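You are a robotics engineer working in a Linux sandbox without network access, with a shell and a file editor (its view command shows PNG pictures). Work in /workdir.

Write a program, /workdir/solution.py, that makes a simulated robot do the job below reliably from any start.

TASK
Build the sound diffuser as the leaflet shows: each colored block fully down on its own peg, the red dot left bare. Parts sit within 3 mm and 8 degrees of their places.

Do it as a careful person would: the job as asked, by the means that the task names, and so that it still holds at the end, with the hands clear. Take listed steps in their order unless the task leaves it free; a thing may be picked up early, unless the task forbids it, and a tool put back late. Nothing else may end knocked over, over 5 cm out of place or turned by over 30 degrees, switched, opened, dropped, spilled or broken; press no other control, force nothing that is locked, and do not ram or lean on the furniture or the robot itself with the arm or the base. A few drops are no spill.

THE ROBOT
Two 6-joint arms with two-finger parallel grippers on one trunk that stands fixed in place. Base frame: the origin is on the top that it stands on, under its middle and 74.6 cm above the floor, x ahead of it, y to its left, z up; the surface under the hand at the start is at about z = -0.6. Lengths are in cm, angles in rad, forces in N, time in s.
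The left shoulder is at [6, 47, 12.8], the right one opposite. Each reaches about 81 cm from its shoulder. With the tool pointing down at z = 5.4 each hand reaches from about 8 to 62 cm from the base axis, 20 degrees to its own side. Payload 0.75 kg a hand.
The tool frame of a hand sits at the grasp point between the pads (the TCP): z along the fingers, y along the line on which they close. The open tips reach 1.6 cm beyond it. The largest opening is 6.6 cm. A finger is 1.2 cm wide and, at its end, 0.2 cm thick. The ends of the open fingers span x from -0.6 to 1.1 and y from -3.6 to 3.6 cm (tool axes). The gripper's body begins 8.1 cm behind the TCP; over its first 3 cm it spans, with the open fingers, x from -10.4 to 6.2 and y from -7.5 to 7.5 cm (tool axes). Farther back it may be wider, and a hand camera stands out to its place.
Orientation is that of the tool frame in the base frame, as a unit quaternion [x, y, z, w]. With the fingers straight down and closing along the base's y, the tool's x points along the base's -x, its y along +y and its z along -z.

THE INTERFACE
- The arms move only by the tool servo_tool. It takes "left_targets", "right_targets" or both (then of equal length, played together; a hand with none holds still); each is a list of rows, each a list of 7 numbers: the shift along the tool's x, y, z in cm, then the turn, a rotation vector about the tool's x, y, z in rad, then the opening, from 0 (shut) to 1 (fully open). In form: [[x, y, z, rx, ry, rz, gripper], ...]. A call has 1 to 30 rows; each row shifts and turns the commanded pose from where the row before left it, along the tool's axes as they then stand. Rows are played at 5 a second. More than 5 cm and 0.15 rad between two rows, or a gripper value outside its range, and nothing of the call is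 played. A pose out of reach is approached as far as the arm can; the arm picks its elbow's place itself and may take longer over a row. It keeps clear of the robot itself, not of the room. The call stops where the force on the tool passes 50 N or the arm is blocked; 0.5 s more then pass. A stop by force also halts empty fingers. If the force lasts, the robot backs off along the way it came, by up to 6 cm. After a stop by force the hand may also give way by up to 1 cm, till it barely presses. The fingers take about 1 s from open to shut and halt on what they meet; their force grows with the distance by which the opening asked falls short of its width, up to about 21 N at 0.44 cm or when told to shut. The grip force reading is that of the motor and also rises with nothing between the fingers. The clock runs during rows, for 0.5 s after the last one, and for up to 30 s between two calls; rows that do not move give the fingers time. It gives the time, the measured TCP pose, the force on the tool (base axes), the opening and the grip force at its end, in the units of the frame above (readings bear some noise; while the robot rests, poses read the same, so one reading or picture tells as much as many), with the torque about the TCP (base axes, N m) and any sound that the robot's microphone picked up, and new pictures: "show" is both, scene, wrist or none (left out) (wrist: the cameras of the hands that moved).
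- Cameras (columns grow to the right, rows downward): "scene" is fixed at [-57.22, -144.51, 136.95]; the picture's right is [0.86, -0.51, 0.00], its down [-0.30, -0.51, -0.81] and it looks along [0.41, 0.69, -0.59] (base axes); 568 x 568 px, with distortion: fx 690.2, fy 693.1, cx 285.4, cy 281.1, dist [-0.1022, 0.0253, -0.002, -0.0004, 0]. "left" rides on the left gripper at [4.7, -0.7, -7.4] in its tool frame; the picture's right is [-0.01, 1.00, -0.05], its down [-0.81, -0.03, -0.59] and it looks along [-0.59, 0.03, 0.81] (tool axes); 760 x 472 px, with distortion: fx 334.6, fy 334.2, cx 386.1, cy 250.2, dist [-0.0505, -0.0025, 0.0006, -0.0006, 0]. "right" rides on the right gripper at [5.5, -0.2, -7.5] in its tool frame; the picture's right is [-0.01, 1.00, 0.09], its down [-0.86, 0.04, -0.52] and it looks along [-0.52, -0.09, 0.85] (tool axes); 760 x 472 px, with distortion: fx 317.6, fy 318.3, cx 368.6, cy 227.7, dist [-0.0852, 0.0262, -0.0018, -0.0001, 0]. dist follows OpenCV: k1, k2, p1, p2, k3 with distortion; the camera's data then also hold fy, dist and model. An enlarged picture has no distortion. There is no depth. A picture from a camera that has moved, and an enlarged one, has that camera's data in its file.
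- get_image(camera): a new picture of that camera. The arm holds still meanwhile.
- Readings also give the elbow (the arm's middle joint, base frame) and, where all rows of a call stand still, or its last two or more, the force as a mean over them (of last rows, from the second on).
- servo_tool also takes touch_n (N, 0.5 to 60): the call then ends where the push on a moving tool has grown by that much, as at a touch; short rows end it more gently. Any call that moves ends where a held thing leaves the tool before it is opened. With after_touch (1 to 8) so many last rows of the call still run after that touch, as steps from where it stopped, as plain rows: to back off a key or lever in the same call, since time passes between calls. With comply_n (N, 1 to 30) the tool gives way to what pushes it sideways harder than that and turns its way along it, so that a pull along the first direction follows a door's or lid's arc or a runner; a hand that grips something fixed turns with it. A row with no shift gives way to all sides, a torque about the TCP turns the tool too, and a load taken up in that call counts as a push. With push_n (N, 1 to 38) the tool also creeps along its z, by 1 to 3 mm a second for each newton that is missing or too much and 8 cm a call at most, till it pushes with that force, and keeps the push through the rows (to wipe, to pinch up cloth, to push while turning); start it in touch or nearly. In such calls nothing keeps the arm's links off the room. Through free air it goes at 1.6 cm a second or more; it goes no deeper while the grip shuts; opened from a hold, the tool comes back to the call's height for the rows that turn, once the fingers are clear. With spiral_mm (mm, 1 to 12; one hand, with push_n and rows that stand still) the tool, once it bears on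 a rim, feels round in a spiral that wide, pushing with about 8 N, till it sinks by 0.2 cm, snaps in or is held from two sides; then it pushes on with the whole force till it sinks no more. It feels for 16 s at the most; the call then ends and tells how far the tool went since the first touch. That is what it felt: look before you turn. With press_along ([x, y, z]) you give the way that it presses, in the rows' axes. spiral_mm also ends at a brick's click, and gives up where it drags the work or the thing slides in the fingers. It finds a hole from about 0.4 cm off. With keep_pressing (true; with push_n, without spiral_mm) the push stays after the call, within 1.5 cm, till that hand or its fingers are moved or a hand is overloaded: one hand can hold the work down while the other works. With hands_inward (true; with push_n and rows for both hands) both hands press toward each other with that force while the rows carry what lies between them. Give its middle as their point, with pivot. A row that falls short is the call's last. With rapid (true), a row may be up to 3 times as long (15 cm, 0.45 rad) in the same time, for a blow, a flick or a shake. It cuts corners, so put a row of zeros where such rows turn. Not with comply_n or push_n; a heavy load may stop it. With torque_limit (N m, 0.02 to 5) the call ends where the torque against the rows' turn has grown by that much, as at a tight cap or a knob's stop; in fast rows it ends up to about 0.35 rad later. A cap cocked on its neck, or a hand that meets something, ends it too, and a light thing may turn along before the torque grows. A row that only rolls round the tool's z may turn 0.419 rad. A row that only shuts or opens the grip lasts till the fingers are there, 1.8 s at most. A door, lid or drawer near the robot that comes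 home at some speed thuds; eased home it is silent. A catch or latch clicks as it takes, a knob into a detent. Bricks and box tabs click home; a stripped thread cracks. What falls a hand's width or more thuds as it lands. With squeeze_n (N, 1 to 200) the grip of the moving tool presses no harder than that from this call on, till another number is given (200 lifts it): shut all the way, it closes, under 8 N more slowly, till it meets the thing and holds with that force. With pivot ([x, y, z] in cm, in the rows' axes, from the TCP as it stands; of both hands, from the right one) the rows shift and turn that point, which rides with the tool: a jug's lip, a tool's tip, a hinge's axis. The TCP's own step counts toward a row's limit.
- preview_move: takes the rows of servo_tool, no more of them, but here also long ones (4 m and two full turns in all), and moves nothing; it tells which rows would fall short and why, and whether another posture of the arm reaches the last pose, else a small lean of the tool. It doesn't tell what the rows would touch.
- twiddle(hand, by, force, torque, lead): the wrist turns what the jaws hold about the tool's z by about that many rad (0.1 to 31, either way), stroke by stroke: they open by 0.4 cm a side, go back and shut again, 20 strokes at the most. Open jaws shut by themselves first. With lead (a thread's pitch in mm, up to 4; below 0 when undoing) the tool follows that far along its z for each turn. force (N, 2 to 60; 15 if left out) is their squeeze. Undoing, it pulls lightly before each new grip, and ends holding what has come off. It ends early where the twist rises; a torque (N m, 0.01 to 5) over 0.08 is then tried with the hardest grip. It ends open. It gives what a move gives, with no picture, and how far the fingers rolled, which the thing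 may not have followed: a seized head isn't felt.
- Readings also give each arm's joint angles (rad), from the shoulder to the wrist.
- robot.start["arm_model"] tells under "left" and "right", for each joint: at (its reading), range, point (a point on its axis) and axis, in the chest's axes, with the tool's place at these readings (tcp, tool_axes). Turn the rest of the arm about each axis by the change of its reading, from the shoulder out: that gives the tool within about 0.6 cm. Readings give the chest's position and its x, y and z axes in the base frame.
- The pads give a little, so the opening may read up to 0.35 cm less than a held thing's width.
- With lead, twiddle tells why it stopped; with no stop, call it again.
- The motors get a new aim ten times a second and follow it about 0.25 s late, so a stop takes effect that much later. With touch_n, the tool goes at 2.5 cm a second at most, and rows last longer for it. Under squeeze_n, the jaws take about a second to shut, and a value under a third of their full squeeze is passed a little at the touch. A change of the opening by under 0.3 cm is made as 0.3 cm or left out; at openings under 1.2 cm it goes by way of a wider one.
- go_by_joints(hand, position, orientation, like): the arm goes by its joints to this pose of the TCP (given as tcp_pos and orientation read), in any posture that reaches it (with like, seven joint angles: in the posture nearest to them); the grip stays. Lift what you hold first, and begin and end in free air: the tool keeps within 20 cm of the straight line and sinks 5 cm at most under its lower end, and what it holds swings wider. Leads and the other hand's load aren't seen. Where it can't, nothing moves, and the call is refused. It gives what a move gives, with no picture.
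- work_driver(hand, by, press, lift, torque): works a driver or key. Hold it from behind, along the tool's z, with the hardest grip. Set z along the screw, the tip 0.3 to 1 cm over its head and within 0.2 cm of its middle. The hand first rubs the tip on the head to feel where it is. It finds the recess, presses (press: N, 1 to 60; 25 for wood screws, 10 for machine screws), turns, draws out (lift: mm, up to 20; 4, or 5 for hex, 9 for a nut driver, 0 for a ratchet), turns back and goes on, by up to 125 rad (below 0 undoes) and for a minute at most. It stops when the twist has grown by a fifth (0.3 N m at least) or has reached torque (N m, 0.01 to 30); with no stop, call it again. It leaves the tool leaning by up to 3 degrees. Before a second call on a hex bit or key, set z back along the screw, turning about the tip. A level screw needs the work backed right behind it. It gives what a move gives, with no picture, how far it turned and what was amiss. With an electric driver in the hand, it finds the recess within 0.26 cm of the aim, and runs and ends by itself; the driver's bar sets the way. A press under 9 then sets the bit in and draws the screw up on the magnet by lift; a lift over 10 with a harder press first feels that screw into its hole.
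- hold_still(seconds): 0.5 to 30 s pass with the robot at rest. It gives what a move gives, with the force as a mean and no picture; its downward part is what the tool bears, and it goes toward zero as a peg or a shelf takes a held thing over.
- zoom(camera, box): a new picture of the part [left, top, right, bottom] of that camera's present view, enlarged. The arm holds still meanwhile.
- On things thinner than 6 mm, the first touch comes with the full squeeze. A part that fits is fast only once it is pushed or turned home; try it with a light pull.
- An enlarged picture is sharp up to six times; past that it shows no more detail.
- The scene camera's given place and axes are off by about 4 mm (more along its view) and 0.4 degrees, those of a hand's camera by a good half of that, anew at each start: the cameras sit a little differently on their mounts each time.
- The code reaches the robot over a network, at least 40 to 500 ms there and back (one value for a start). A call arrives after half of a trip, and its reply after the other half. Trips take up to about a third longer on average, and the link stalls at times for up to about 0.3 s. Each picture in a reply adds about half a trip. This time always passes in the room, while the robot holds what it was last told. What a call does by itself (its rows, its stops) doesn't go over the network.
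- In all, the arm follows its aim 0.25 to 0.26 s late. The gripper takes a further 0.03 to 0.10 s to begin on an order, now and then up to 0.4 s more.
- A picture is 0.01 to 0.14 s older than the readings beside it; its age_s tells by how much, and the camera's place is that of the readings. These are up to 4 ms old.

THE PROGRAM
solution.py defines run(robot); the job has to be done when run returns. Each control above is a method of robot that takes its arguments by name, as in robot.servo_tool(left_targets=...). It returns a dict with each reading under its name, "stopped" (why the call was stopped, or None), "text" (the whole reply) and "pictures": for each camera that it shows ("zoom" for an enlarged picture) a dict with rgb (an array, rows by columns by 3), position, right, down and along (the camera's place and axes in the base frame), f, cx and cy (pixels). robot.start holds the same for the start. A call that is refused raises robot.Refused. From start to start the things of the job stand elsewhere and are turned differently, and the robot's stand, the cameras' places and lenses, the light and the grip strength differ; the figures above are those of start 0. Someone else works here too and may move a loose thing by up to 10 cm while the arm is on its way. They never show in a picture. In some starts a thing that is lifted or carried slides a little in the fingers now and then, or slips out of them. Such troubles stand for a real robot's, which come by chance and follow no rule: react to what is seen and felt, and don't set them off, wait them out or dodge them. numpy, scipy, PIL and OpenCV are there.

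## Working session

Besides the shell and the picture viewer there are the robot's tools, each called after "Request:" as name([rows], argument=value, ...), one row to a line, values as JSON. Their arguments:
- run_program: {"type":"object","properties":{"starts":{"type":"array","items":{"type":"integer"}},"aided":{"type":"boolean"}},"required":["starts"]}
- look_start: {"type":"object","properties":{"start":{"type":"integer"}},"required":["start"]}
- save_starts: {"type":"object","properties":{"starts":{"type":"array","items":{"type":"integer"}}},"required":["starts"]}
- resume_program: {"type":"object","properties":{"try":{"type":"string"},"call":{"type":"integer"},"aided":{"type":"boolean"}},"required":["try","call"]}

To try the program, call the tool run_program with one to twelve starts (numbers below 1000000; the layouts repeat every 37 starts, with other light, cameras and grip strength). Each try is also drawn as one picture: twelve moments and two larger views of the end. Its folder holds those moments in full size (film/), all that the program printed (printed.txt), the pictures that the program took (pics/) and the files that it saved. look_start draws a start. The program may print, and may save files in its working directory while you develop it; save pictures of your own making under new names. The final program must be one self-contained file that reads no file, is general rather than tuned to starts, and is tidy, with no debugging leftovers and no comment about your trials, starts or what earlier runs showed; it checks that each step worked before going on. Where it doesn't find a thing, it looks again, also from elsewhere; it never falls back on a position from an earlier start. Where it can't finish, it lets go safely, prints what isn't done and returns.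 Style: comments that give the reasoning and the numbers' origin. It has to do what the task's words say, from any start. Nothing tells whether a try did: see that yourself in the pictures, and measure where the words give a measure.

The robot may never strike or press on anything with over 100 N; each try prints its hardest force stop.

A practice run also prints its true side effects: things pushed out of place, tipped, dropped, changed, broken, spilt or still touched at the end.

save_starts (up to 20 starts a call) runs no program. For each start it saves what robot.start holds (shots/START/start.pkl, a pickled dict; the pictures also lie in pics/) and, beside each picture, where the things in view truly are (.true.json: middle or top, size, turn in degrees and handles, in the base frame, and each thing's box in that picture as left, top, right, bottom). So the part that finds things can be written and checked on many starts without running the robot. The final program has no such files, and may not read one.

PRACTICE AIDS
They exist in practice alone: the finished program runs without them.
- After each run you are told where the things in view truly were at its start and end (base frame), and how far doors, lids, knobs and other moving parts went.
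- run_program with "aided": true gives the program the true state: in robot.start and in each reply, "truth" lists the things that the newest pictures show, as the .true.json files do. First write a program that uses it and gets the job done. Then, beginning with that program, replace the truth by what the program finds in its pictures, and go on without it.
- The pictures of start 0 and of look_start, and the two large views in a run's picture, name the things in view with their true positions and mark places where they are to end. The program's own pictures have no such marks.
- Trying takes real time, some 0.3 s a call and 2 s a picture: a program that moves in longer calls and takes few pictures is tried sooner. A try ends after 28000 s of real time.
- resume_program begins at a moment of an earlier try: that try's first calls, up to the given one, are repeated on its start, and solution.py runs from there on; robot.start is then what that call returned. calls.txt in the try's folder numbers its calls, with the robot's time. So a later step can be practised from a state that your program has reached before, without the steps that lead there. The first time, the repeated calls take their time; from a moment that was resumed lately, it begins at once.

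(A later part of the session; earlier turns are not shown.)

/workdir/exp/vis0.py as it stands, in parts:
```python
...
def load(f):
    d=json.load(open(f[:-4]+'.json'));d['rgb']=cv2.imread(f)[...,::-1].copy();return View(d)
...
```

Request:
run_program(starts=[27,36,1079,1052,1092,22,1062,1002], aided=true)

```text
start 27: the program ran to its end; ended at 1302 s after 823 calls; force stops 0; side effects: none; picture: runs/025_start27/film.png
truly, at the start (base frame, cm): diffuser panel middle [36.9, 16.7, 1.1], turned -105.0 degrees; cream block middle [11.4, 32.0, 1.2], turned 104.0 degrees; cream block middle [13.0, 3.0, 1.2], turned -71.0 degrees; cream block middle [19.6, 12.7, 1.2], turned -71.0 degrees; cream block middle [22.9, 37.7, 1.2], turned 16.0 degrees; orange block middle [33.6, 44.7, 2.4], turned 151.0 degrees; orange block middle [32.1, -3.7, 2.4], turned -52.0 degrees; orange block middle [47.0, 31.8, 2.4], turned -71.0 degrees; orange block middle [35.5, -14.7, 2.4], turned 48.0 degrees; teal block middle [39.1, 37.7, 3.6], turned -67.0 degrees; teal block middle [51.4, -14.4, 3.6], turned -133.0 degrees; teal block middle [44.2, -7.7, 3.6], turned -105.0 degrees; teal block middle [36.0, 2.1, 3.6], turned 173.0 degrees; brown block middle [21.8, 27.5, 4.8], turned -92.0 degrees; brown block middle [53.6, 42.0, 4.8], turned 164.0 degrees; brown block middle [45.4, 0.2, 4.8], turned -72.0 degrees
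truly, at the end (base frame, cm): diffuser panel middle [36.9, 16.7, 1.1], turned -105.0 degrees; cream block middle [43.4, 17.1, 3.2], turned 166.0 degrees; cream block middle [32.4, 24.2, 3.2], turned 165.0 degrees; cream block middle [33.3, 11.2, 3.2], turned -14.0 degrees; cream block middle [38.4, 14.1, 3.2], turned 166.0 degrees; orange block middle [40.4, 22.2, 4.5], turned 75.0 degrees; orange block middle [35.4, 19.2, 4.5], turned 166.0 degrees; orange block middle [30.3, 16.2, 4.5], turned 76.0 degrees; orange block middle [41.3, 9.1, 4.4], turned 76.0 degrees; teal block middle [44.5, 21.1, 5.6], turned 75.0 degrees; teal block middle [37.3, 10.1, 5.7], turned -105.0 degrees; teal block middle [31.4, 20.2, 5.7], turned 165.0 degrees; teal block middle [34.3, 15.2, 5.7], turned 166.0 degrees; brown block middle [39.4, 18.2, 6.9], turned -15.0 degrees; brown block middle [42.4, 13.1, 6.9], turned -105.0 degrees; brown block middle [36.4, 23.2, 6.8], turned 166.0 degrees
The diffuser is built.
views 188 real 1508 cpu 92

start 36: the program ran to its end; ended at 1268 s after 631 calls; force stops 0; side effects: none; picture: runs/025_start36/film.png
truly, at the start (base frame, cm): diffuser panel middle [38.9, 9.6, 1.3], turned -91.0 degrees; cream block middle [17.9, 12.7, 1.4], turned -39.0 degrees; cream block middle [22.6, -11.9, 1.4], turned 152.0 degrees; cream block middle [32.9, -6.4, 1.4], turned 141.0 degrees; cream block middle [25.3, 33.4, 1.4], turned -48.0 degrees; orange block middle [31.5, 24.0, 2.6], turned -163.0 degrees; orange block middle [44.8, -18.6, 2.6], turned -57.0 degrees; orange block middle [49.0, -5.8, 2.6], turned -83.0 degrees; orange block middle [47.6, 28.0, 2.6], turned 95.0 degrees; teal block middle [38.1, 23.8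, 3.8], turned -89.0 degrees; teal block middle [39.9, 33.2, 3.8], turned -80.0 degrees; teal block middle [48.2, -11.9, 3.8], turned 103.0 degrees; teal block middle [40.0, -3.7, 3.8], turned 179.0 degrees; brown block middle [38.2, -11.5, 5.0], turned 60.0 degrees; brown block middle [31.2, 35.8, 5.0], turned 150.0 degrees; brown block middle [59.4, -18.7, 5.0], turned 93.0 degrees
truly, at the end (base frame, cm): diffuser panel middle [37.3, 10.2, 1.3], turned -88.0 degrees; cream block middle [30.9, 16.2, 3.4], turned -178.0 degrees; cream block middle [35.4, 3.9, 3.4], turned 2.0 degrees; cream block middle [39.4, 8.2, 3.4], turned 91.0 degrees; cream block middle [43.5, 12.4, 3.4], turned -89.0 degrees; orange block middle [35.2, 12.2, 4.6], turned 91.0 degrees; orange block middle [31.2, 7.9, 4.6], turned -179.0 degrees; orange block middle [39.2, 16.5, 4.6], turned 91.0 degrees; orange block middle [43.7, 4.1, 4.6], turned 91.0 degrees; teal block middle [35.3, 8.1, 5.8], turned 2.0 degrees; teal block middle [31.0, 12.1, 5.8], turned 93.0 degrees; teal block middle [39.6, 4.0, 5.8], turned 92.0 degrees; teal block middle [43.4, 16.6, 5.8], turned -90.0 degrees; brown block middle [43.6, 8.3, 7.0], turned 91.0 degrees; brown block middle [35.1, 16.3, 7.0], turned 91.0 degrees; brown block middle [39.3, 12.3, 7.0], turned 92.0 degrees
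The diffuser is built.
views 184 real 1318 cpu 90

start 1079: the program ran to its end; ended at 1071 s after 677 calls; force stops 0; side effects: none; picture: runs/025_start1079/film.png
truly, at the start (base frame, cm): diffuser panel middle [33.2, 5.1, 0.8], turned -76.0 degrees; cream block middle [13.7, 4.3, 0.9], turned -172.0 degrees; cream block middle [6.4, -27.1, 0.9], turned 157.0 degrees; cream block middle [22.8, -12.5, 0.9], turned 62.0 degrees; cream block middle [0.6, 13.4, 0.9], turned 111.0 degrees; orange block middle [22.3, 17.9, 2.1], turned -81.0 degrees; orange block middle [19.8, -26.3, 2.1], turned 112.0 degrees; orange block middle [42.2, -8.1, 2.1], turned -85.0 degrees; orange block middle [31.1, 23.3, 2.1], turned -80.0 degrees; teal block middle [52.3, -25.9, 3.3], turned 161.0 degrees; teal block middle [33.8, -16.7, 3.3], turned -68.0 degrees; teal block middle [46.4, -16.7, 3.3], turned -75.0 degrees; teal block middle [15.3, 27.9, 3.3], turned 96.0 degrees; brown block middle [36.8, 25.2, 4.5], turned -89.0 degrees; brown block middle [32.3, 32.3, 4.5], turned -171.0 degrees; brown block middle [34.5, -10.0, 4.5], turned 76.0 degrees
truly, at the end (base frame, cm): diffuser panel middle [33.1, 5.1, 0.8], turned -76.0 degrees; cream block middle [35.7, 3.6, 2.9], turned 14.0 degrees; cream block middle [38.7, 8.7, 2.9], turned -75.0 degrees; cream block middle [32.6, -1.5, 2.9], turned 14.0 degrees; cream block middle [25.5, 9.6, 2.9], turned -76.0 degrees; orange block middle [30.6, 6.6, 4.1], turned -76.0 degrees; orange block middle [40.7, 0.5, 4.1], turned -166.0 degrees; orange block middle [27.5, 1.5, 4.1], turned 14.0 degrees; orange block middle [33.6, 11.7, 4.1], turned 14.0 degrees; teal block middle [31.6, 2.5,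 5.3], turned -76.0 degrees; teal block middle [36.7, -0.5, 5.3], turned -165.0 degrees; teal block middle [26.5, 5.5, 5.3], turned -166.0 degrees; teal block middle [37.6, 12.7, 5.3], turned 14.0 degrees; brown block middle [34.6, 7.6, 6.5], turned 14.0 degrees; brown block middle [39.6, 4.6, 6.5], turned 14.0 degrees; brown block middle [29.5, 10.7, 6.5], turned 105.0 degrees
Looking again: the arm was held up
The diffuser is built.
views 194 real 1182 cpu 116

start 1052: the program ran to its end; ended at 991 s after 597 calls; force stops 0; side effects: none; picture: runs/025_start1052/film.png
truly, at the start (base frame, cm): diffuser panel middle [33.2, 7.6, 1.2], turned -96.0 degrees; cream block middle [16.5, 29.1, 1.3], turned -120.0 degrees; cream block middle [12.5, -18.5, 1.3], turned -57.0 degrees; cream block middle [32.9, -20.6, 1.3], turned 117.0 degrees; cream block middle [20.6, 35.1, 1.3], turned 142.0 degrees; orange block middle [50.1, -22.5, 2.5], turned -80.0 degrees; orange block middle [40.8, -25.8, 2.5], turned -75.0 degrees; orange block middle [33.0, -8.0, 2.5], turned -86.0 degrees; orange block middle [41.1, 39.2, 2.5], turned -133.0 degrees; teal block middle [29.8, 26.3, 3.6], turned -88.0 degrees; teal block middle [47.8, 20.6, 3.6], turned -24.0 degrees; teal block middle [40.0, -9.9, 3.6], turned -137.0 degrees; teal block middle [50.6, 36.4, 3.6], turned -33.0 degrees; brown block middle [48.0, -13.9, 4.8], turned -37.0 degrees; brown block middle [46.9, -4.0, 4.8], turned 100.0 degrees; brown block middle [40.5, 27.1, 4.8], turned -99.0 degrees
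truly, at the end (base frame, cm): diffuser panel middle [32.5, 6.9, 1.2], turned -95.0 degrees; cream block middle [34.4, 4.7, 3.3], turned 85.0 degrees; cream block middle [29.9, 1.0, 3.3], turned 175.0 degrees; cream block middle [26.9, 13.6, 3.3], turned -95.0 degrees; cream block middle [38.8, 8.5, 3.3], turned 175.0 degrees; orange block middle [38.1, 0.2, 4.5], turned 176.0 degrees; orange block middle [35.1, 12.9, 4.5], turned -95.0 degrees; orange block middle [26.2, 5.4, 4.5], turned -5.0 degrees; orange block middle [30.6, 9.2, 4.5], turned -95.0 degrees; teal block middle [39.2, 12.5, 5.7], turned 175.0 degrees; teal block middle [34.0, 0.6, 5.7], turned -5.0 degrees; teal block middle [30.3, 5.0, 5.7], turned 175.0 degrees; teal block middle [26.5, 9.5, 5.7], turned -5.0 degrees; brown block middle [38.5, 4.3, 6.8], turned 85.0 degrees; brown block middle [34.7, 8.8, 6.8], turned 174.0 degrees; brown block middle [31.0, 13.2, 6.8], turned -95.0 degrees
The diffuser is built.
views 164 real 1027 cpu 73

start 1092: the program ran to its end; ended at 1304 s after 849 calls; force stops 0; side effects: none; picture: runs/025_start1092/film.png
truly, at the start (base frame, cm): diffuser panel middle [36.2, 5.7, 1.3], turned -95.0 degrees; cream block middle [10.4, 11.0, 1.4], turned 73.0 degrees; cream block middle [12.0, -0.3, 1.4], turned 41.0 degrees; cream block middle [20.6, -2.3, 1.4], turned -92.0 degrees; cream block middle [17.1, 25.2, 1.4], turned -92.0 degrees; orange block middle [49.2, -23.2, 2.7], turned -102.0 degrees; orange block middle [33.0, 20.9, 2.7], turned -12.0 degrees; orange block middle [28.5, -7.6, 2.7], turned 106.0 degrees; orange block middle [29.9, 29.2, 2.7], turned 99.0 degrees; teal block middle [38.7, 38.8, 4.0], turned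 7.0 degrees; teal block middle [33.6, -22.4, 4.0], turned 178.0 degrees; teal block middle [28.2, -13.8, 4.0], turned -79.0 degrees; teal block middle [46.3, 22.8, 4.0], turned -169.0 degrees; brown block middle [40.6, 21.4, 5.3], turned -84.0 degrees; brown block middle [45.6, -17.2, 5.3], turned -143.0 degrees; brown block middle [36.2, -10.5, 5.3], turned 159.0 degrees
truly, at the end (base frame, cm): diffuser panel middle [36.2, 5.7, 1.3], turned -95.0 degrees; cream block middle [38.2, 3.3, 3.6], turned -5.0 degrees; cream block middle [33.4, -0.7, 3.6], turned 174.0 degrees; cream block middle [30.2, 12.8, 3.7], turned -95.0 degrees; cream block middle [43.0, 7.3, 3.6], turned 176.0 degrees; orange block middle [29.4, 3.9, 5.0], turned -95.0 degrees; orange block middle [38.9, 12.1, 4.9], turned -5.0 degrees; orange block middle [34.2, 8.1, 4.9], turned -95.0 degrees; orange block middle [42.2, -1.5, 4.9], turned -96.0 degrees; teal block middle [43.4, 11.7, 6.2], turned -94.0 degrees; teal block middle [29.8, 8.5, 6.2], turned -5.0 degrees; teal block middle [37.8, -1.2, 6.2], turned 85.0 degrees; teal block middle [33.8, 3.6, 6.2], turned 175.0 degrees; brown block middle [34.5, 12.5, 7.5], turned 175.0 degrees; brown block middle [38.6, 7.7, 7.4], turned -6.0 degrees; brown block middle [42.6, 2.9, 7.4], turned 175.0 degrees
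Looking again: stopped in row 3 (left hand): the held thing left the tool; the commanded pose is now the measured one
The diffuser is built.
views 202 real 1489 cpu 90

start 22: the program ran to its end; ended at 1457 s after 909 calls; force stops 0; side effects: none; picture: runs/025_start22/film.png
truly, at the start (base frame, cm): diffuser panel middle [38.6, 9.1, 1.1], turned -93.0 degrees; cream block middle [10.0, 20.5, 1.3], turned 19.0 degrees; cream block middle [20.7, -11.2, 1.3], turned 82.0 degrees; cream block middle [19.6, 9.8, 1.3], turned -50.0 degrees; cream block middle [24.7, 39.1, 1.3], turned 126.0 degrees; orange block middle [43.1, -17.0, 2.6], turned -107.0 degrees; orange block middle [35.2, -14.2, 2.6], turned 14.0 degrees; orange block middle [34.0, -7.5, 2.6], turned 124.0 degrees; orange block middle [32.2, 36.7, 2.6], turned -94.0 degrees; teal block middle [47.1, -10.1, 3.9], turned -19.0 degrees; teal block middle [32.9, 27.8, 3.9], turned -111.0 degrees; teal block middle [41.7, -6.8, 3.9], turned -104.0 degrees; teal block middle [43.0, 35.0, 3.9], turned 33.0 degrees; brown block middle [48.1, 28.4, 5.3], turned 174.0 degrees; brown block middle [54.5, -15.3, 5.3], turned 106.0 degrees; brown block middle [41.4, 26.3, 5.3], turned 14.0 degrees
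truly, at the end (base frame, cm): diffuser panel middle [38.7, 9.1, 1.1], turned -93.0 degrees; cream block middle [45.7, 11.1, 3.5], turned -92.0 degrees; cream block middle [36.1, 2.3, 3.6], turned 176.0 degrees; cream block middle [32.1, 16.3, 3.6], turned -93.0 degrees; cream block middle [40.9, 6.7, 3.5], turned -2.0 degrees; orange block middle [45.3, 1.9, 4.9], turned -92.0 degrees; orange block middle [31.6, 7.1, 4.9], turned 87.0 degrees; orange block middle [36.5, 11.5, 4.9], turned -93.0 degrees; orange block middle [41.3, 15.9, 4.9], turned -3.0 degrees; teal block middle [31.9, 11.7, 6.2], turned -2.0 degrees; teal block middle [40.7, 2.1, 6.2], turned 177.0 degrees; teal block middle [45.9, 15.7, 6.2], turned -93.0 degrees; teal block middle [36.3, 6.9, 6.2], turned -93.0 degrees; brown block middle [36.7, 16.1, 7.5], turned -92.0 degrees; brown block middle [45.5, 6.5, 7.5], turned 87.0 degrees; brown block middle [41.1, 11.3, 7.6], turned 178.0 degrees
Looking again: the brown block is not where it was
The diffuser is built.
views 195 real 1691 cpu 105

start 1062: the program ran to its end; ended at 1258 s after 756 calls; force stops 1, the hardest at 50 N; side effects: none; picture: runs/025_start1062/film.png
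truly, at the start (base frame, cm): diffuser panel middle [39.7, 9.8, 1.2], turned -91.0 degrees; cream block middle [18.2, 25.3, 1.3], turned 15.0 degrees; cream block middle [17.2, -19.9, 1.3], turned -106.0 degrees; cream block middle [21.2, 9.0, 1.3], turned -2.0 degrees; cream block middle [23.8, 30.7, 1.3], turned -164.0 degrees; orange block middle [33.9, 25.7, 2.4], turned 70.0 degrees; orange block middle [27.6, -3.4, 2.4], turned -73.0 degrees; orange block middle [50.8, 33.4, 2.4], turned 99.0 degrees; orange block middle [46.4, 27.8, 2.4], turned 159.0 degrees; teal block middle [33.4, -8.0, 3.6], turned -79.0 degrees; teal block middle [38.7, -12.7, 3.6], turned 3.0 degrees; teal block middle [44.4, -16.8, 3.6], turned -70.0 degrees; teal block middle [26.4, 36.3, 3.6], turned 85.0 degrees; brown block middle [32.3, 32.2, 4.8], turned 98.0 degrees; brown block middle [41.9, -3.9, 4.8], turned -19.0 degrees; brown block middle [47.4, -5.1, 4.8], turned -103.0 degrees
truly, at the end (base frame, cm): diffuser panel middle [43.9, 8.5, 1.2], turned -89.0 degrees; cream block middle [45.9, 6.6, 3.2], turned -89.0 degrees; cream block middle [42.0, 2.4, 3.2], turned 91.0 degrees; cream block middle [37.8, 14.4, 3.2], turned 91.0 degrees; cream block middle [49.9, 10.6, 3.2], turned 90.0 degrees; orange block middle [41.8, 10.5, 4.4], turned 92.0 degrees; orange block middle [45.8, 14.6, 4.4], turned -89.0 degrees; orange block middle [37.9, 6.4, 4.4], turned -89.0 degrees; orange block middle [50.0, 2.6, 4.4], turned -89.0 degrees; teal block middle [41.9, 6.4, 5.6], turned 0.0 degrees; teal block middle [37.8, 10.5, 5.6], turned -89.0 degrees; teal block middle [46.0, 2.5, 5.6], turned 91.0 degrees; teal block middle [49.7, 14.7, 5.6], turned -179.0 degrees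; brown block middle [45.8, 10.6, 6.8], turned -89.0 degrees; brown block middle [41.8, 14.6, 6.8], turned -89.0 degrees; brown block middle [49.8, 6.6, 6.8], turned -89.0 degrees
Looking again: the orange block is not where it was
Looking again: the block has not stayed on its peg
Looking again: the arm was held up
The diffuser is built.
views 224 real 1467 cpu 117

start 1002: the program ran to its end; ended at 1428 s after 814 calls; force stops 0; side effects: none; picture: runs/025_start1002/film.png
truly, at the start (base frame, cm): diffuser panel middle [36.0, 6.2, 1.0], turned -87.0 degrees; cream block middle [11.1, 14.4, 1.1], turned 49.0 degrees; cream block middle [14.0, -25.8, 1.1], turned 64.0 degrees; cream block middle [14.4, 6.8, 1.1], turned 4.0 degrees; cream block middle [18.4, 32.3, 1.1], turned -36.0 degrees; orange block middle [35.5, -9.0, 2.4], turned -101.0 degrees; orange block middle [16.3, -8.9, 2.4], turned 36.0 degrees; orange block middle [34.6, -15.7, 2.4], turned -121.0 degrees; orange block middle [27.9, 24.2, 2.4], turned 128.0 degrees; teal block middle [42.0, -22.6, 3.7], turned -99.0 degrees; teal block middle [25.1, -13.2, 3.7], turned -55.0 degrees; teal block middle [21.2, 17.8, 3.7], turned -89.0 degrees; teal block middle [41.5, 31.5, 3.7], turned -64.0 degrees; brown block middle [42.6, 22.9, 5.0], turned -91.0 degrees; brown block middle [35.7, 22.4, 5.0], turned 69.0 degrees; brown block middle [43.4, -8.5, 5.0], turned -13.0 degrees
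truly, at the end (base frame, cm): diffuser panel middle [35.8, 6.1, 1.0], turned -87.0 degrees; cream block middle [38.2, 3.9, 3.3], turned -87.0 degrees; cream block middle [28.6, 12.5, 3.3], turned -177.0 degrees; cream block middle [42.5, 8.8, 3.3], turned -176.0 degrees; cream block middle [33.9, -0.9, 3.3], turned 93.0 degrees; orange block middle [43.0, -0.4, 4.7], turned -87.0 degrees; orange block middle [37.7, 13.1, 4.6], turned 93.0 degrees; orange block middle [29.1, 3.4, 4.6], turned 93.0 degrees; orange block middle [33.4, 8.2, 4.6], turned 93.0 degrees; teal block middle [38.4, -0.7, 6.0], turned 93.0 degrees; teal block middle [42.2, 13.2, 6.0], turned 3.0 degrees; teal block middle [33.7, 3.6, 6.0], turned 93.0 degrees; teal block middle [28.8, 8.0, 6.0], turned 93.0 degrees; brown block middle [37.9, 8.5, 7.3], turned -176.0 degrees; brown block middle [33.1, 12.8, 7.3], turned -176.0 degrees; brown block middle [42.8, 4.2, 7.3], turned -87.0 degrees
Looking again: the cream block is not where it was
Looking again: the cream block is not where it was
Looking again: the cream block is not where it was
Looking again: the cream block is not where it was
Looking again: the arm was held up
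Looking again: stopped in row 6 (left hand): the held thing left the tool; the commanded pose is now the measured one
The diffuser is built.
views 199 real 1547 cpu 118
```

```bash
cd /workdir && cp -r src tmp/src_025; python3 tmp/chk.py runs/025_*; for s in 1079 1062; do echo == $s; grep -v '^WORLD' runs/025_start$s/trace.txt | grep -B7 -A2 '!!\|stopped' | cut -c1-210; done
```

```text
025_start1002 15 CBOTTOBCOTCB.CTO OK worst 0.12 teal[0 3] maxz 0.04 tilt [1, 1, 1] top3 [0.11 0.11 0.12]
025_start1052 15 CBOTTOBCOTCB.CTO OK worst 0.09 brown[2 3] maxz 0.01 tilt [1, 1, 1] top3 [0.09 0.09 0.09]
025_start1062 15 CBOTTOBCOTCB.CTO OK worst 0.17 brown[2 3] maxz 0.04 tilt [1, 1, 1] top3 [0.12 0.14 0.17]
025_start1079 15 CBOTTOBCOTCB.CTO OK worst 0.11 teal[1 0] maxz -0.03 tilt [0, 1, 1] top3 [0.1  0.1  0.11]
025_start1092 15 CBOTTOBCOTCB.CTO OK worst 0.23 orange[2 0] maxz 0.15 tilt [2, 2, 3] top3 [0.11 0.17 0.23]
025_start22 15 CBOTTOBCOTCB.CTO OK worst 0.14 cream[0 0] maxz 0.13 tilt [1, 2, 3] top3 [0.11 0.14 0.14]
025_start27 15 CBOTTOBCOTCB.CTO OK worst 0.11 orange[2 0] maxz 0.07 tilt [1, 1, 1] top3 [0.1  0.1  0.11]
025_start36 15 CBOTTOBCOTCB.CTO OK worst 0.09 brown[0 1] maxz -0.02 tilt [0, 1, 1] top3 [0.07 0.09 0.09]
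== 1079
v153 t904 agr 254/0.89 p 28/0.82/0.75 b 74/0.97/0.75 d[0. 0.02 0.02] dh[ 0.15 0.04 0.08 -0.19 0.91 -0.07] off[-0.06 0.06 12.84 -0.47 -1.14 -0.27]
v154 t906 agr 278/0.90 p 29/0.90/0.75 b 74/0.96/1.00 d[ 0.02 -0.03 0.03] dh[ 0.02 -0. 0.01 -0. 0.15 0.01] off[ 0.09 0.08 11.58 0.15 -0.15 0.1 ]
v155 t910 agr 326/0.92 p 32/0.84/nan b 74/0.96/1.00 d[ 0.04 0.01 -0. ] dh[ 0.01 -0.01 -0.01 0.03 0.02 0.03] off[ 0.05 -0.01 8.96 0.13 -0.02 -0.17]
v156 t913 agr 353/0.92 p 28/0.93/nan b 74/0.97/1.00 d[ 0.02 0.04 -0.01] dh[-0.04 -0. -0.02 0. -0.26 0. ] off[-0.01 0.07 6.73 -0.01 0.21 0.07]
v157 t917 agr 411/0.90 p 33/0.70/nan b 74/0.99/0.88 d[-0. -0. -0.] dh[ 0. -0. 0. -0.01 0.03 0.06] off[-0.02 0.2 4.23 0.42 0.12 -0.07]
v158 t918 agr 397/0.90 p 26/0.77/nan b 74/0.95/0.88 d[0.02 0.03 0.03] dh[ 0.04 -0. 0.02 0. 0.27 0.02] off[ 0.02 0.01 4.22 0.1 -0.31 0.12]
  miss [ 0.47  0.06  1.28 -0.27 -1.69 -0.65] way [ 0.08  0.1  -2.39] the arm was held up
  !! insert the arm was held up
  !! insert the arm was held up
STOCK [29.69 11.15  0.97]
v159 t925 agr 211/0.90 p 34/0.94/nan b 74/0.96/1.00 d[ 0.02 0. -0. ] dh[-0.59 -0.01 -0.33 0.12 -4.47 0.05]
== 1062
v72 t394 agr 471/0.93 p 107/0.84/0.80 o 86/0.99/1.00 d[ 0.02 0.01 -0.03] dh[-0.01 0. -0.04 0.03 -0.7 -0.08] off[ 0.02 -0. 0.7 -0.52 -0.04 0.1 ]
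  push 0.25/1/3 0.04/5/9 0.03/10/16 0.03/15/22 drift 0.08 0.5 True 
v73 t402 agr 561/0.94 p 135/0.93/0.92 o 61/1.00/1.00 d[ 0.04 -0.01 -0.02]
  onpeg True [-0.01 -0. -0. 0.14 -0.01 0.19]
MOVE left orange loose [46.4 27.5 -0.4] -> (3, 3) [45.3  3.5  1.5] lean 30 cost 1.6 w 5.03
v74 t411 agr 287/0.87 p 102/0.92/1.00 o 28/1.00/1.00 d[-0.02 0.01 -0.1 ]
v75 t414 agr 192/0.75 p 57/0.82/nan o 48/0.04/0.00 d[-0.05 -0.02 -0.04]
  !! take the orange block is not where it was
STOCK [46.38 27.49 -0.43]
v76 t420 agr 198/0.80 p 48/1.00/nan o 28/0.00/0.00 d[-0.03 0.04 -0.02]
--
  onpeg True [-0.05 0.05 -1.22 1.84 1.01 0.59]
PRESS teal (1, 0)
  push -1.52/-1/3 -2.00/0/5 -2.52/1/5 -2.97/2/6 -3.45/3/7 -3.81/5/11 -4.65/3/3 -5.16/4/15 -5.18/9/21 -5.37/12/25 -5.40/15/27 -5.43/18/32 -5.77/18/31 -5.77/21/32 -5.92/23/33 -5.93/26/39 -5.94/28/44 drift 0.48 1.
v132 t740 agr 432/0.92 p 74/1.00/1.00 t 73/0.14/0.00 d[ 0.04 0.03 -0.03]
  onpeg True [ 0.2 -0.37 -0.73 -8.95 -4.54 2.17]
PRESS teal (1, 0)
  >> stops so far: 1, the hardest at 50 N
  push -0.96/1/4 -1.56/1/5 -2.21/1/4 -2.77/1/5 -3.45/1/5 -4.27/-1/4 -4.70/0/4 -5.30/1/5 -5.93/0/5 -6.48/1/5 -6.71/4/14 -6.72/9/21 -6.72/14/24 -6.72/17/29 -6.73/20/30 -6.73/4/0 drift 0.76 1.2 False stopped in ro
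v133 t764 agr 435/0.92 p 92/0.98/0.88 t 92/0.12/0.00 d[ 0.05 0.02 -0.01]
  onpeg False [ 0.03 0.22 -1.62 0.16 -4.02 2.55]
  !! press the block has not stayed on its peg
STOCK [35.72 10.62  0.8 ]
v134 t770 agr 420/0.90 p 109/0.90/0.84 c 29/1.00/1.00 d[ 0.09 -0.02 -0.04]
--
v196 t1137 agr 136/0.89 p 27/0.93/0.58 b 60/0.98/1.00 d[-0.04 -0.03 -0.03] dh[-0. 0. -0. 0. -0.01 -0.01] off[-0.13 0.04 10.84 -0.06 0.24 0.12]
v197 t1138 agr 129/0.91 p 27/0.93/0.67 b 60/0.98/1.00 d[ 0.02 -0.02 -0.05] dh[ 0. 0. -0. 0. -0. -0.] off[-0.02 -0.03 11.25 -0.13 0.12 0.13]
v198 t1142 agr 153/0.93 p 28/0.96/0.58 b 60/1.00/1.00 d[-0.01 -0. -0.03] dh[ 0.04 -0.01 0.02 0.09 0.27 -0.12] off[-0.16 -0.2 8.79 -0.6 0.04 -0.04]
v199 t1144 agr 146/0.95 p 28/0.68/0.58 b 60/1.00/1.00 d[-0.02 -0.01 -0.06] dh[-0.03 0. -0.02 -0.05 -0.23 0.05] off[ 0.08 0.01 8.74 -0.06 -0.21 0.38]
v200 t1146 agr 184/0.92 p 31/1.00/0.42 b 60/1.00/1.00 d[-0.02 -0.01 0. ] dh[ 0.03 -0.01 0.01 0.07 0.18 -0.1 ] off[ 0.06 -0.01 6.36 -0.11 -0.05 0.31]
v201 t1150 agr 226/0.91 p 34/0.94/0.50 b 60/0.98/1.00 d[-0.01 -0.03 -0.05] dh[ 0.03 -0. 0.02 0.02 0.23 -0.02] off[-0.11 -0.05 4.05 -0.41 0.12 0.05]
  miss [ 0.24 -0.59  1.1  -1.63 -0.79  0.42] way [ 0.04 -0.06 -2.36] the arm was held up
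  !! insert the arm was held up
  !! insert the arm was held up
STOCK [49.9   6.3   1.52]
v202 t1158 agr 195/0.92 p 33/1.00/0.73 b 59/0.93/1.00 d[ 0.01 -0.01 -0.03] dh[-0.58 0.02 -0.36 -0.1 -3.99 -0.04]
```

```bash
cd /workdir && grep -v '^WORLD' runs/025_start1062/trace.txt | awk '/^v12[0-9] /{p=1} /^v138 /{p=0} p' | cut -c1-220; python3 - <<'E'
import pickle
F,TR=pickle.load(open('runs/025_start1062/more.pkl','rb'));last=None
for k in sorted(TR):
    p=[(t['centre'],t['yaw']) for t in TR[k] if 'diffuser' in t['name']]
    if p and p!=last: print(k,p);last=p
E
```

```text
v120 t683 agr 536/0.94 p 67/0.88/0.83 t 62/0.97/1.00 d[ 0.03 -0.03 0.01] dh[ 0.05 -0.02 0.03 0.07 0.46 0.11] off[ 0.16 -0.02 6.34 0.19 -0.9 0.17]
v121 t685 agr 533/0.93 p 69/0.88/0.83 t 62/0.95/1.00 d[ 0.05 -0.03 -0.04] dh[-0.01 0. 0.01 -0.04 -0.09 0.04] off[ 0.18 -0.07 6.54 -0.29 -0.24 -0.07]
v122 t686 agr 538/0.95 p 69/0.90/0.67 t 62/0.98/1.00 d[ 0.05 -0.06 -0.05] dh[-0. 0. -0. 0.01 -0.03 -0.03] off[ 0.15 -0.05 6.34 -0.15 -0.2 0.19]
v123 t688 agr 539/0.93 p 68/0.84/0.83 t 62/0.97/1.00 d[ 0.07 -0.03 -0.06] dh[-0. 0. -0. -0.01 -0.03 -0.02] off[ 0.07 0.02 6.28 0.02 -0.08 0.26]
v124 t692 agr 539/0.92 p 72/0.89/0.83 t 62/0.98/1.00 d[ 0.06 -0.07 -0. ] dh[ 0. 0.01 0.01 -0.06 0.03 -0.03] off[ 0.16 -0.09 4.13 0.01 -0.26 0.17]
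v125 t692 agr 538/0.92 p 73/0.86/0.83 t 62/0.98/1.00 d[ 0.07 -0.06 -0.01] dh[-0.02 -0. -0.02 0.02 -0.19 -0.02] off[ 0.13 -0.09 4.14 0.01 -0.07 0.23]
v126 t692 agr 538/0.92 p 73/0.86/0.83 t 62/0.98/1.00 d[ 0.07 -0.06 -0.01] dh[-0. -0. -0. 0.01 -0.04 0.01] off[ 0.13 -0.09 4.14 0.02 -0.03 0.22]
v127 t692 agr 538/0.91 p 73/0.86/0.83 t 62/0.98/1.00 d[ 0.07 -0.06 -0.01] dh[-0. 0. -0. -0. -0.03 -0.01] off[ 0.12 -0.09 4.14 0.02 -0. 0.23]
v128 t692 agr 538/0.91 p 73/0.88/0.83 t 62/0.97/1.00 d[ 0.07 -0.06 -0.02] dh[ 0. -0. 0. -0. 0.03 0.01] off[ 0.13 -0.09 4.15 0.02 -0.03 0.22]
v129 t697 agr 513/0.92 p 76/0.91/0.83 t 62/1.00/1.00 d[ 0.04 -0.03 -0.03] dh[ 0.01 0.01 0. -0.08 0.07 -0.11] off[ 0.08 -0.1 1.67 -0.15 -0.7 -0.21]
v130 t700 agr 506/0.92 p 71/0.94/0.71 t 62/1.00/1.00 d[ 0.07 -0.06 -0.02] dh[-0.03 -0.01 -0.02 0.07 -0.26 -0.04] off[ 0.09 -0.12 1.12 -0.07 -0.38 -0.42]
  push 1.12/8/12 1.09/13/18 1.01/15/20 0.96/18/23 0.91/21/30 0.64/22/28 0.30/22/30 -0.16/22/29 drift 0.62 1.0 False 
v131 t711 agr 552/0.90 p 85/0.69/0.57 t 44/0.30/0.62 d[ 0.05 -0.04 -0.03]
  onpeg True [-0.05 0.05 -1.22 1.84 1.01 0.59]
PRESS teal (1, 0)
  push -1.52/-1/3 -2.00/0/5 -2.52/1/5 -2.97/2/6 -3.45/3/7 -3.81/5/11 -4.65/3/3 -5.16/4/15 -5.18/9/21 -5.37/12/25 -5.40/15/27 -5.43/18/32 -5.77/18/31 -5.77/21/32 -5.92/23/33 -5.93/26/39 -5.94/28/44 drift 0.48 1.5 False 
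v132 t740 agr 432/0.92 p 74/1.00/1.00 t 73/0.14/0.00 d[ 0.04 0.03 -0.03]
  onpeg True [ 0.2 -0.37 -0.73 -8.95 -4.54 2.17]
PRESS teal (1, 0)
  >> stops so far: 1, the hardest at 50 N
  push -0.96/1/4 -1.56/1/5 -2.21/1/4 -2.77/1/5 -3.45/1/5 -4.27/-1/4 -4.70/0/4 -5.30/1/5 -5.93/0/5 -6.48/1/5 -6.71/4/14 -6.72/9/21 -6.72/14/24 -6.72/17/29 -6.73/20/30 -6.73/4/0 drift 0.76 1.2 False stopped in row 1 (left 
v133 t764 agr 435/0.92 p 92/0.98/0.88 t 92/0.12/0.00 d[ 0.05 0.02 -0.01]
  onpeg False [ 0.03 0.22 -1.62 0.16 -4.02 2.55]
  !! press the block has not stayed on its peg
STOCK [35.72 10.62  0.8 ]
v134 t770 agr 420/0.90 p 109/0.90/0.84 c 29/1.00/1.00 d[ 0.09 -0.02 -0.04]
v135 t774 agr 496/0.87 p 81/0.77/1.00 o 36/0.94/1.00 d[ 0.04 -0.02 0.03]
v136 t779 agr 380/0.87 p 102/0.70/0.91 o 44/0.98/1.00 d[ 0.09 0.02 -0.06]
  found teal [24.9 14.1  1.5] axis [-0.98  0.18 -0.  ] known True edges 101/0.99 [134, 135, 136]
PRESS teal (2, 1)
  push 0.21/3/5 0.14/8/18 0.13/13/23 0.09/15/26 0.09/18/32 0.03/21/37 0.03/24/41 drift 0.20 0.8 True 
v137 t807 agr 548/0.90 p 133/0.87/0.86 t 58/0.34/0.62 d[-0. -0.02 0. ]
  onpeg True [ 0.06 -0.14 0.02 -1.12 -0.08 -0.65]
MOVE left teal askew [28.8 13.4  1.5] -> (1, 0) [37.8 10.1  1.5] lean 35 cost 3.1 w 6.59
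0 [([39.7, 9.8, 1.2], -91.0)]
23 [([39.7, 9.9, 1.2], -91.0)]
30 [([39.6, 9.8, 1.2], -92.0)]
46 [([39.5, 9.9, 1.2], -91.0)]
54 [([39.4, 9.9, 1.2], -91.0)]
73 [([39.4, 10.0, 1.2], -91.0)]
132 [([41.6, 9.4, 1.2], -89.0)]
133 [([43.9, 8.5, 1.2], -89.0)]
```

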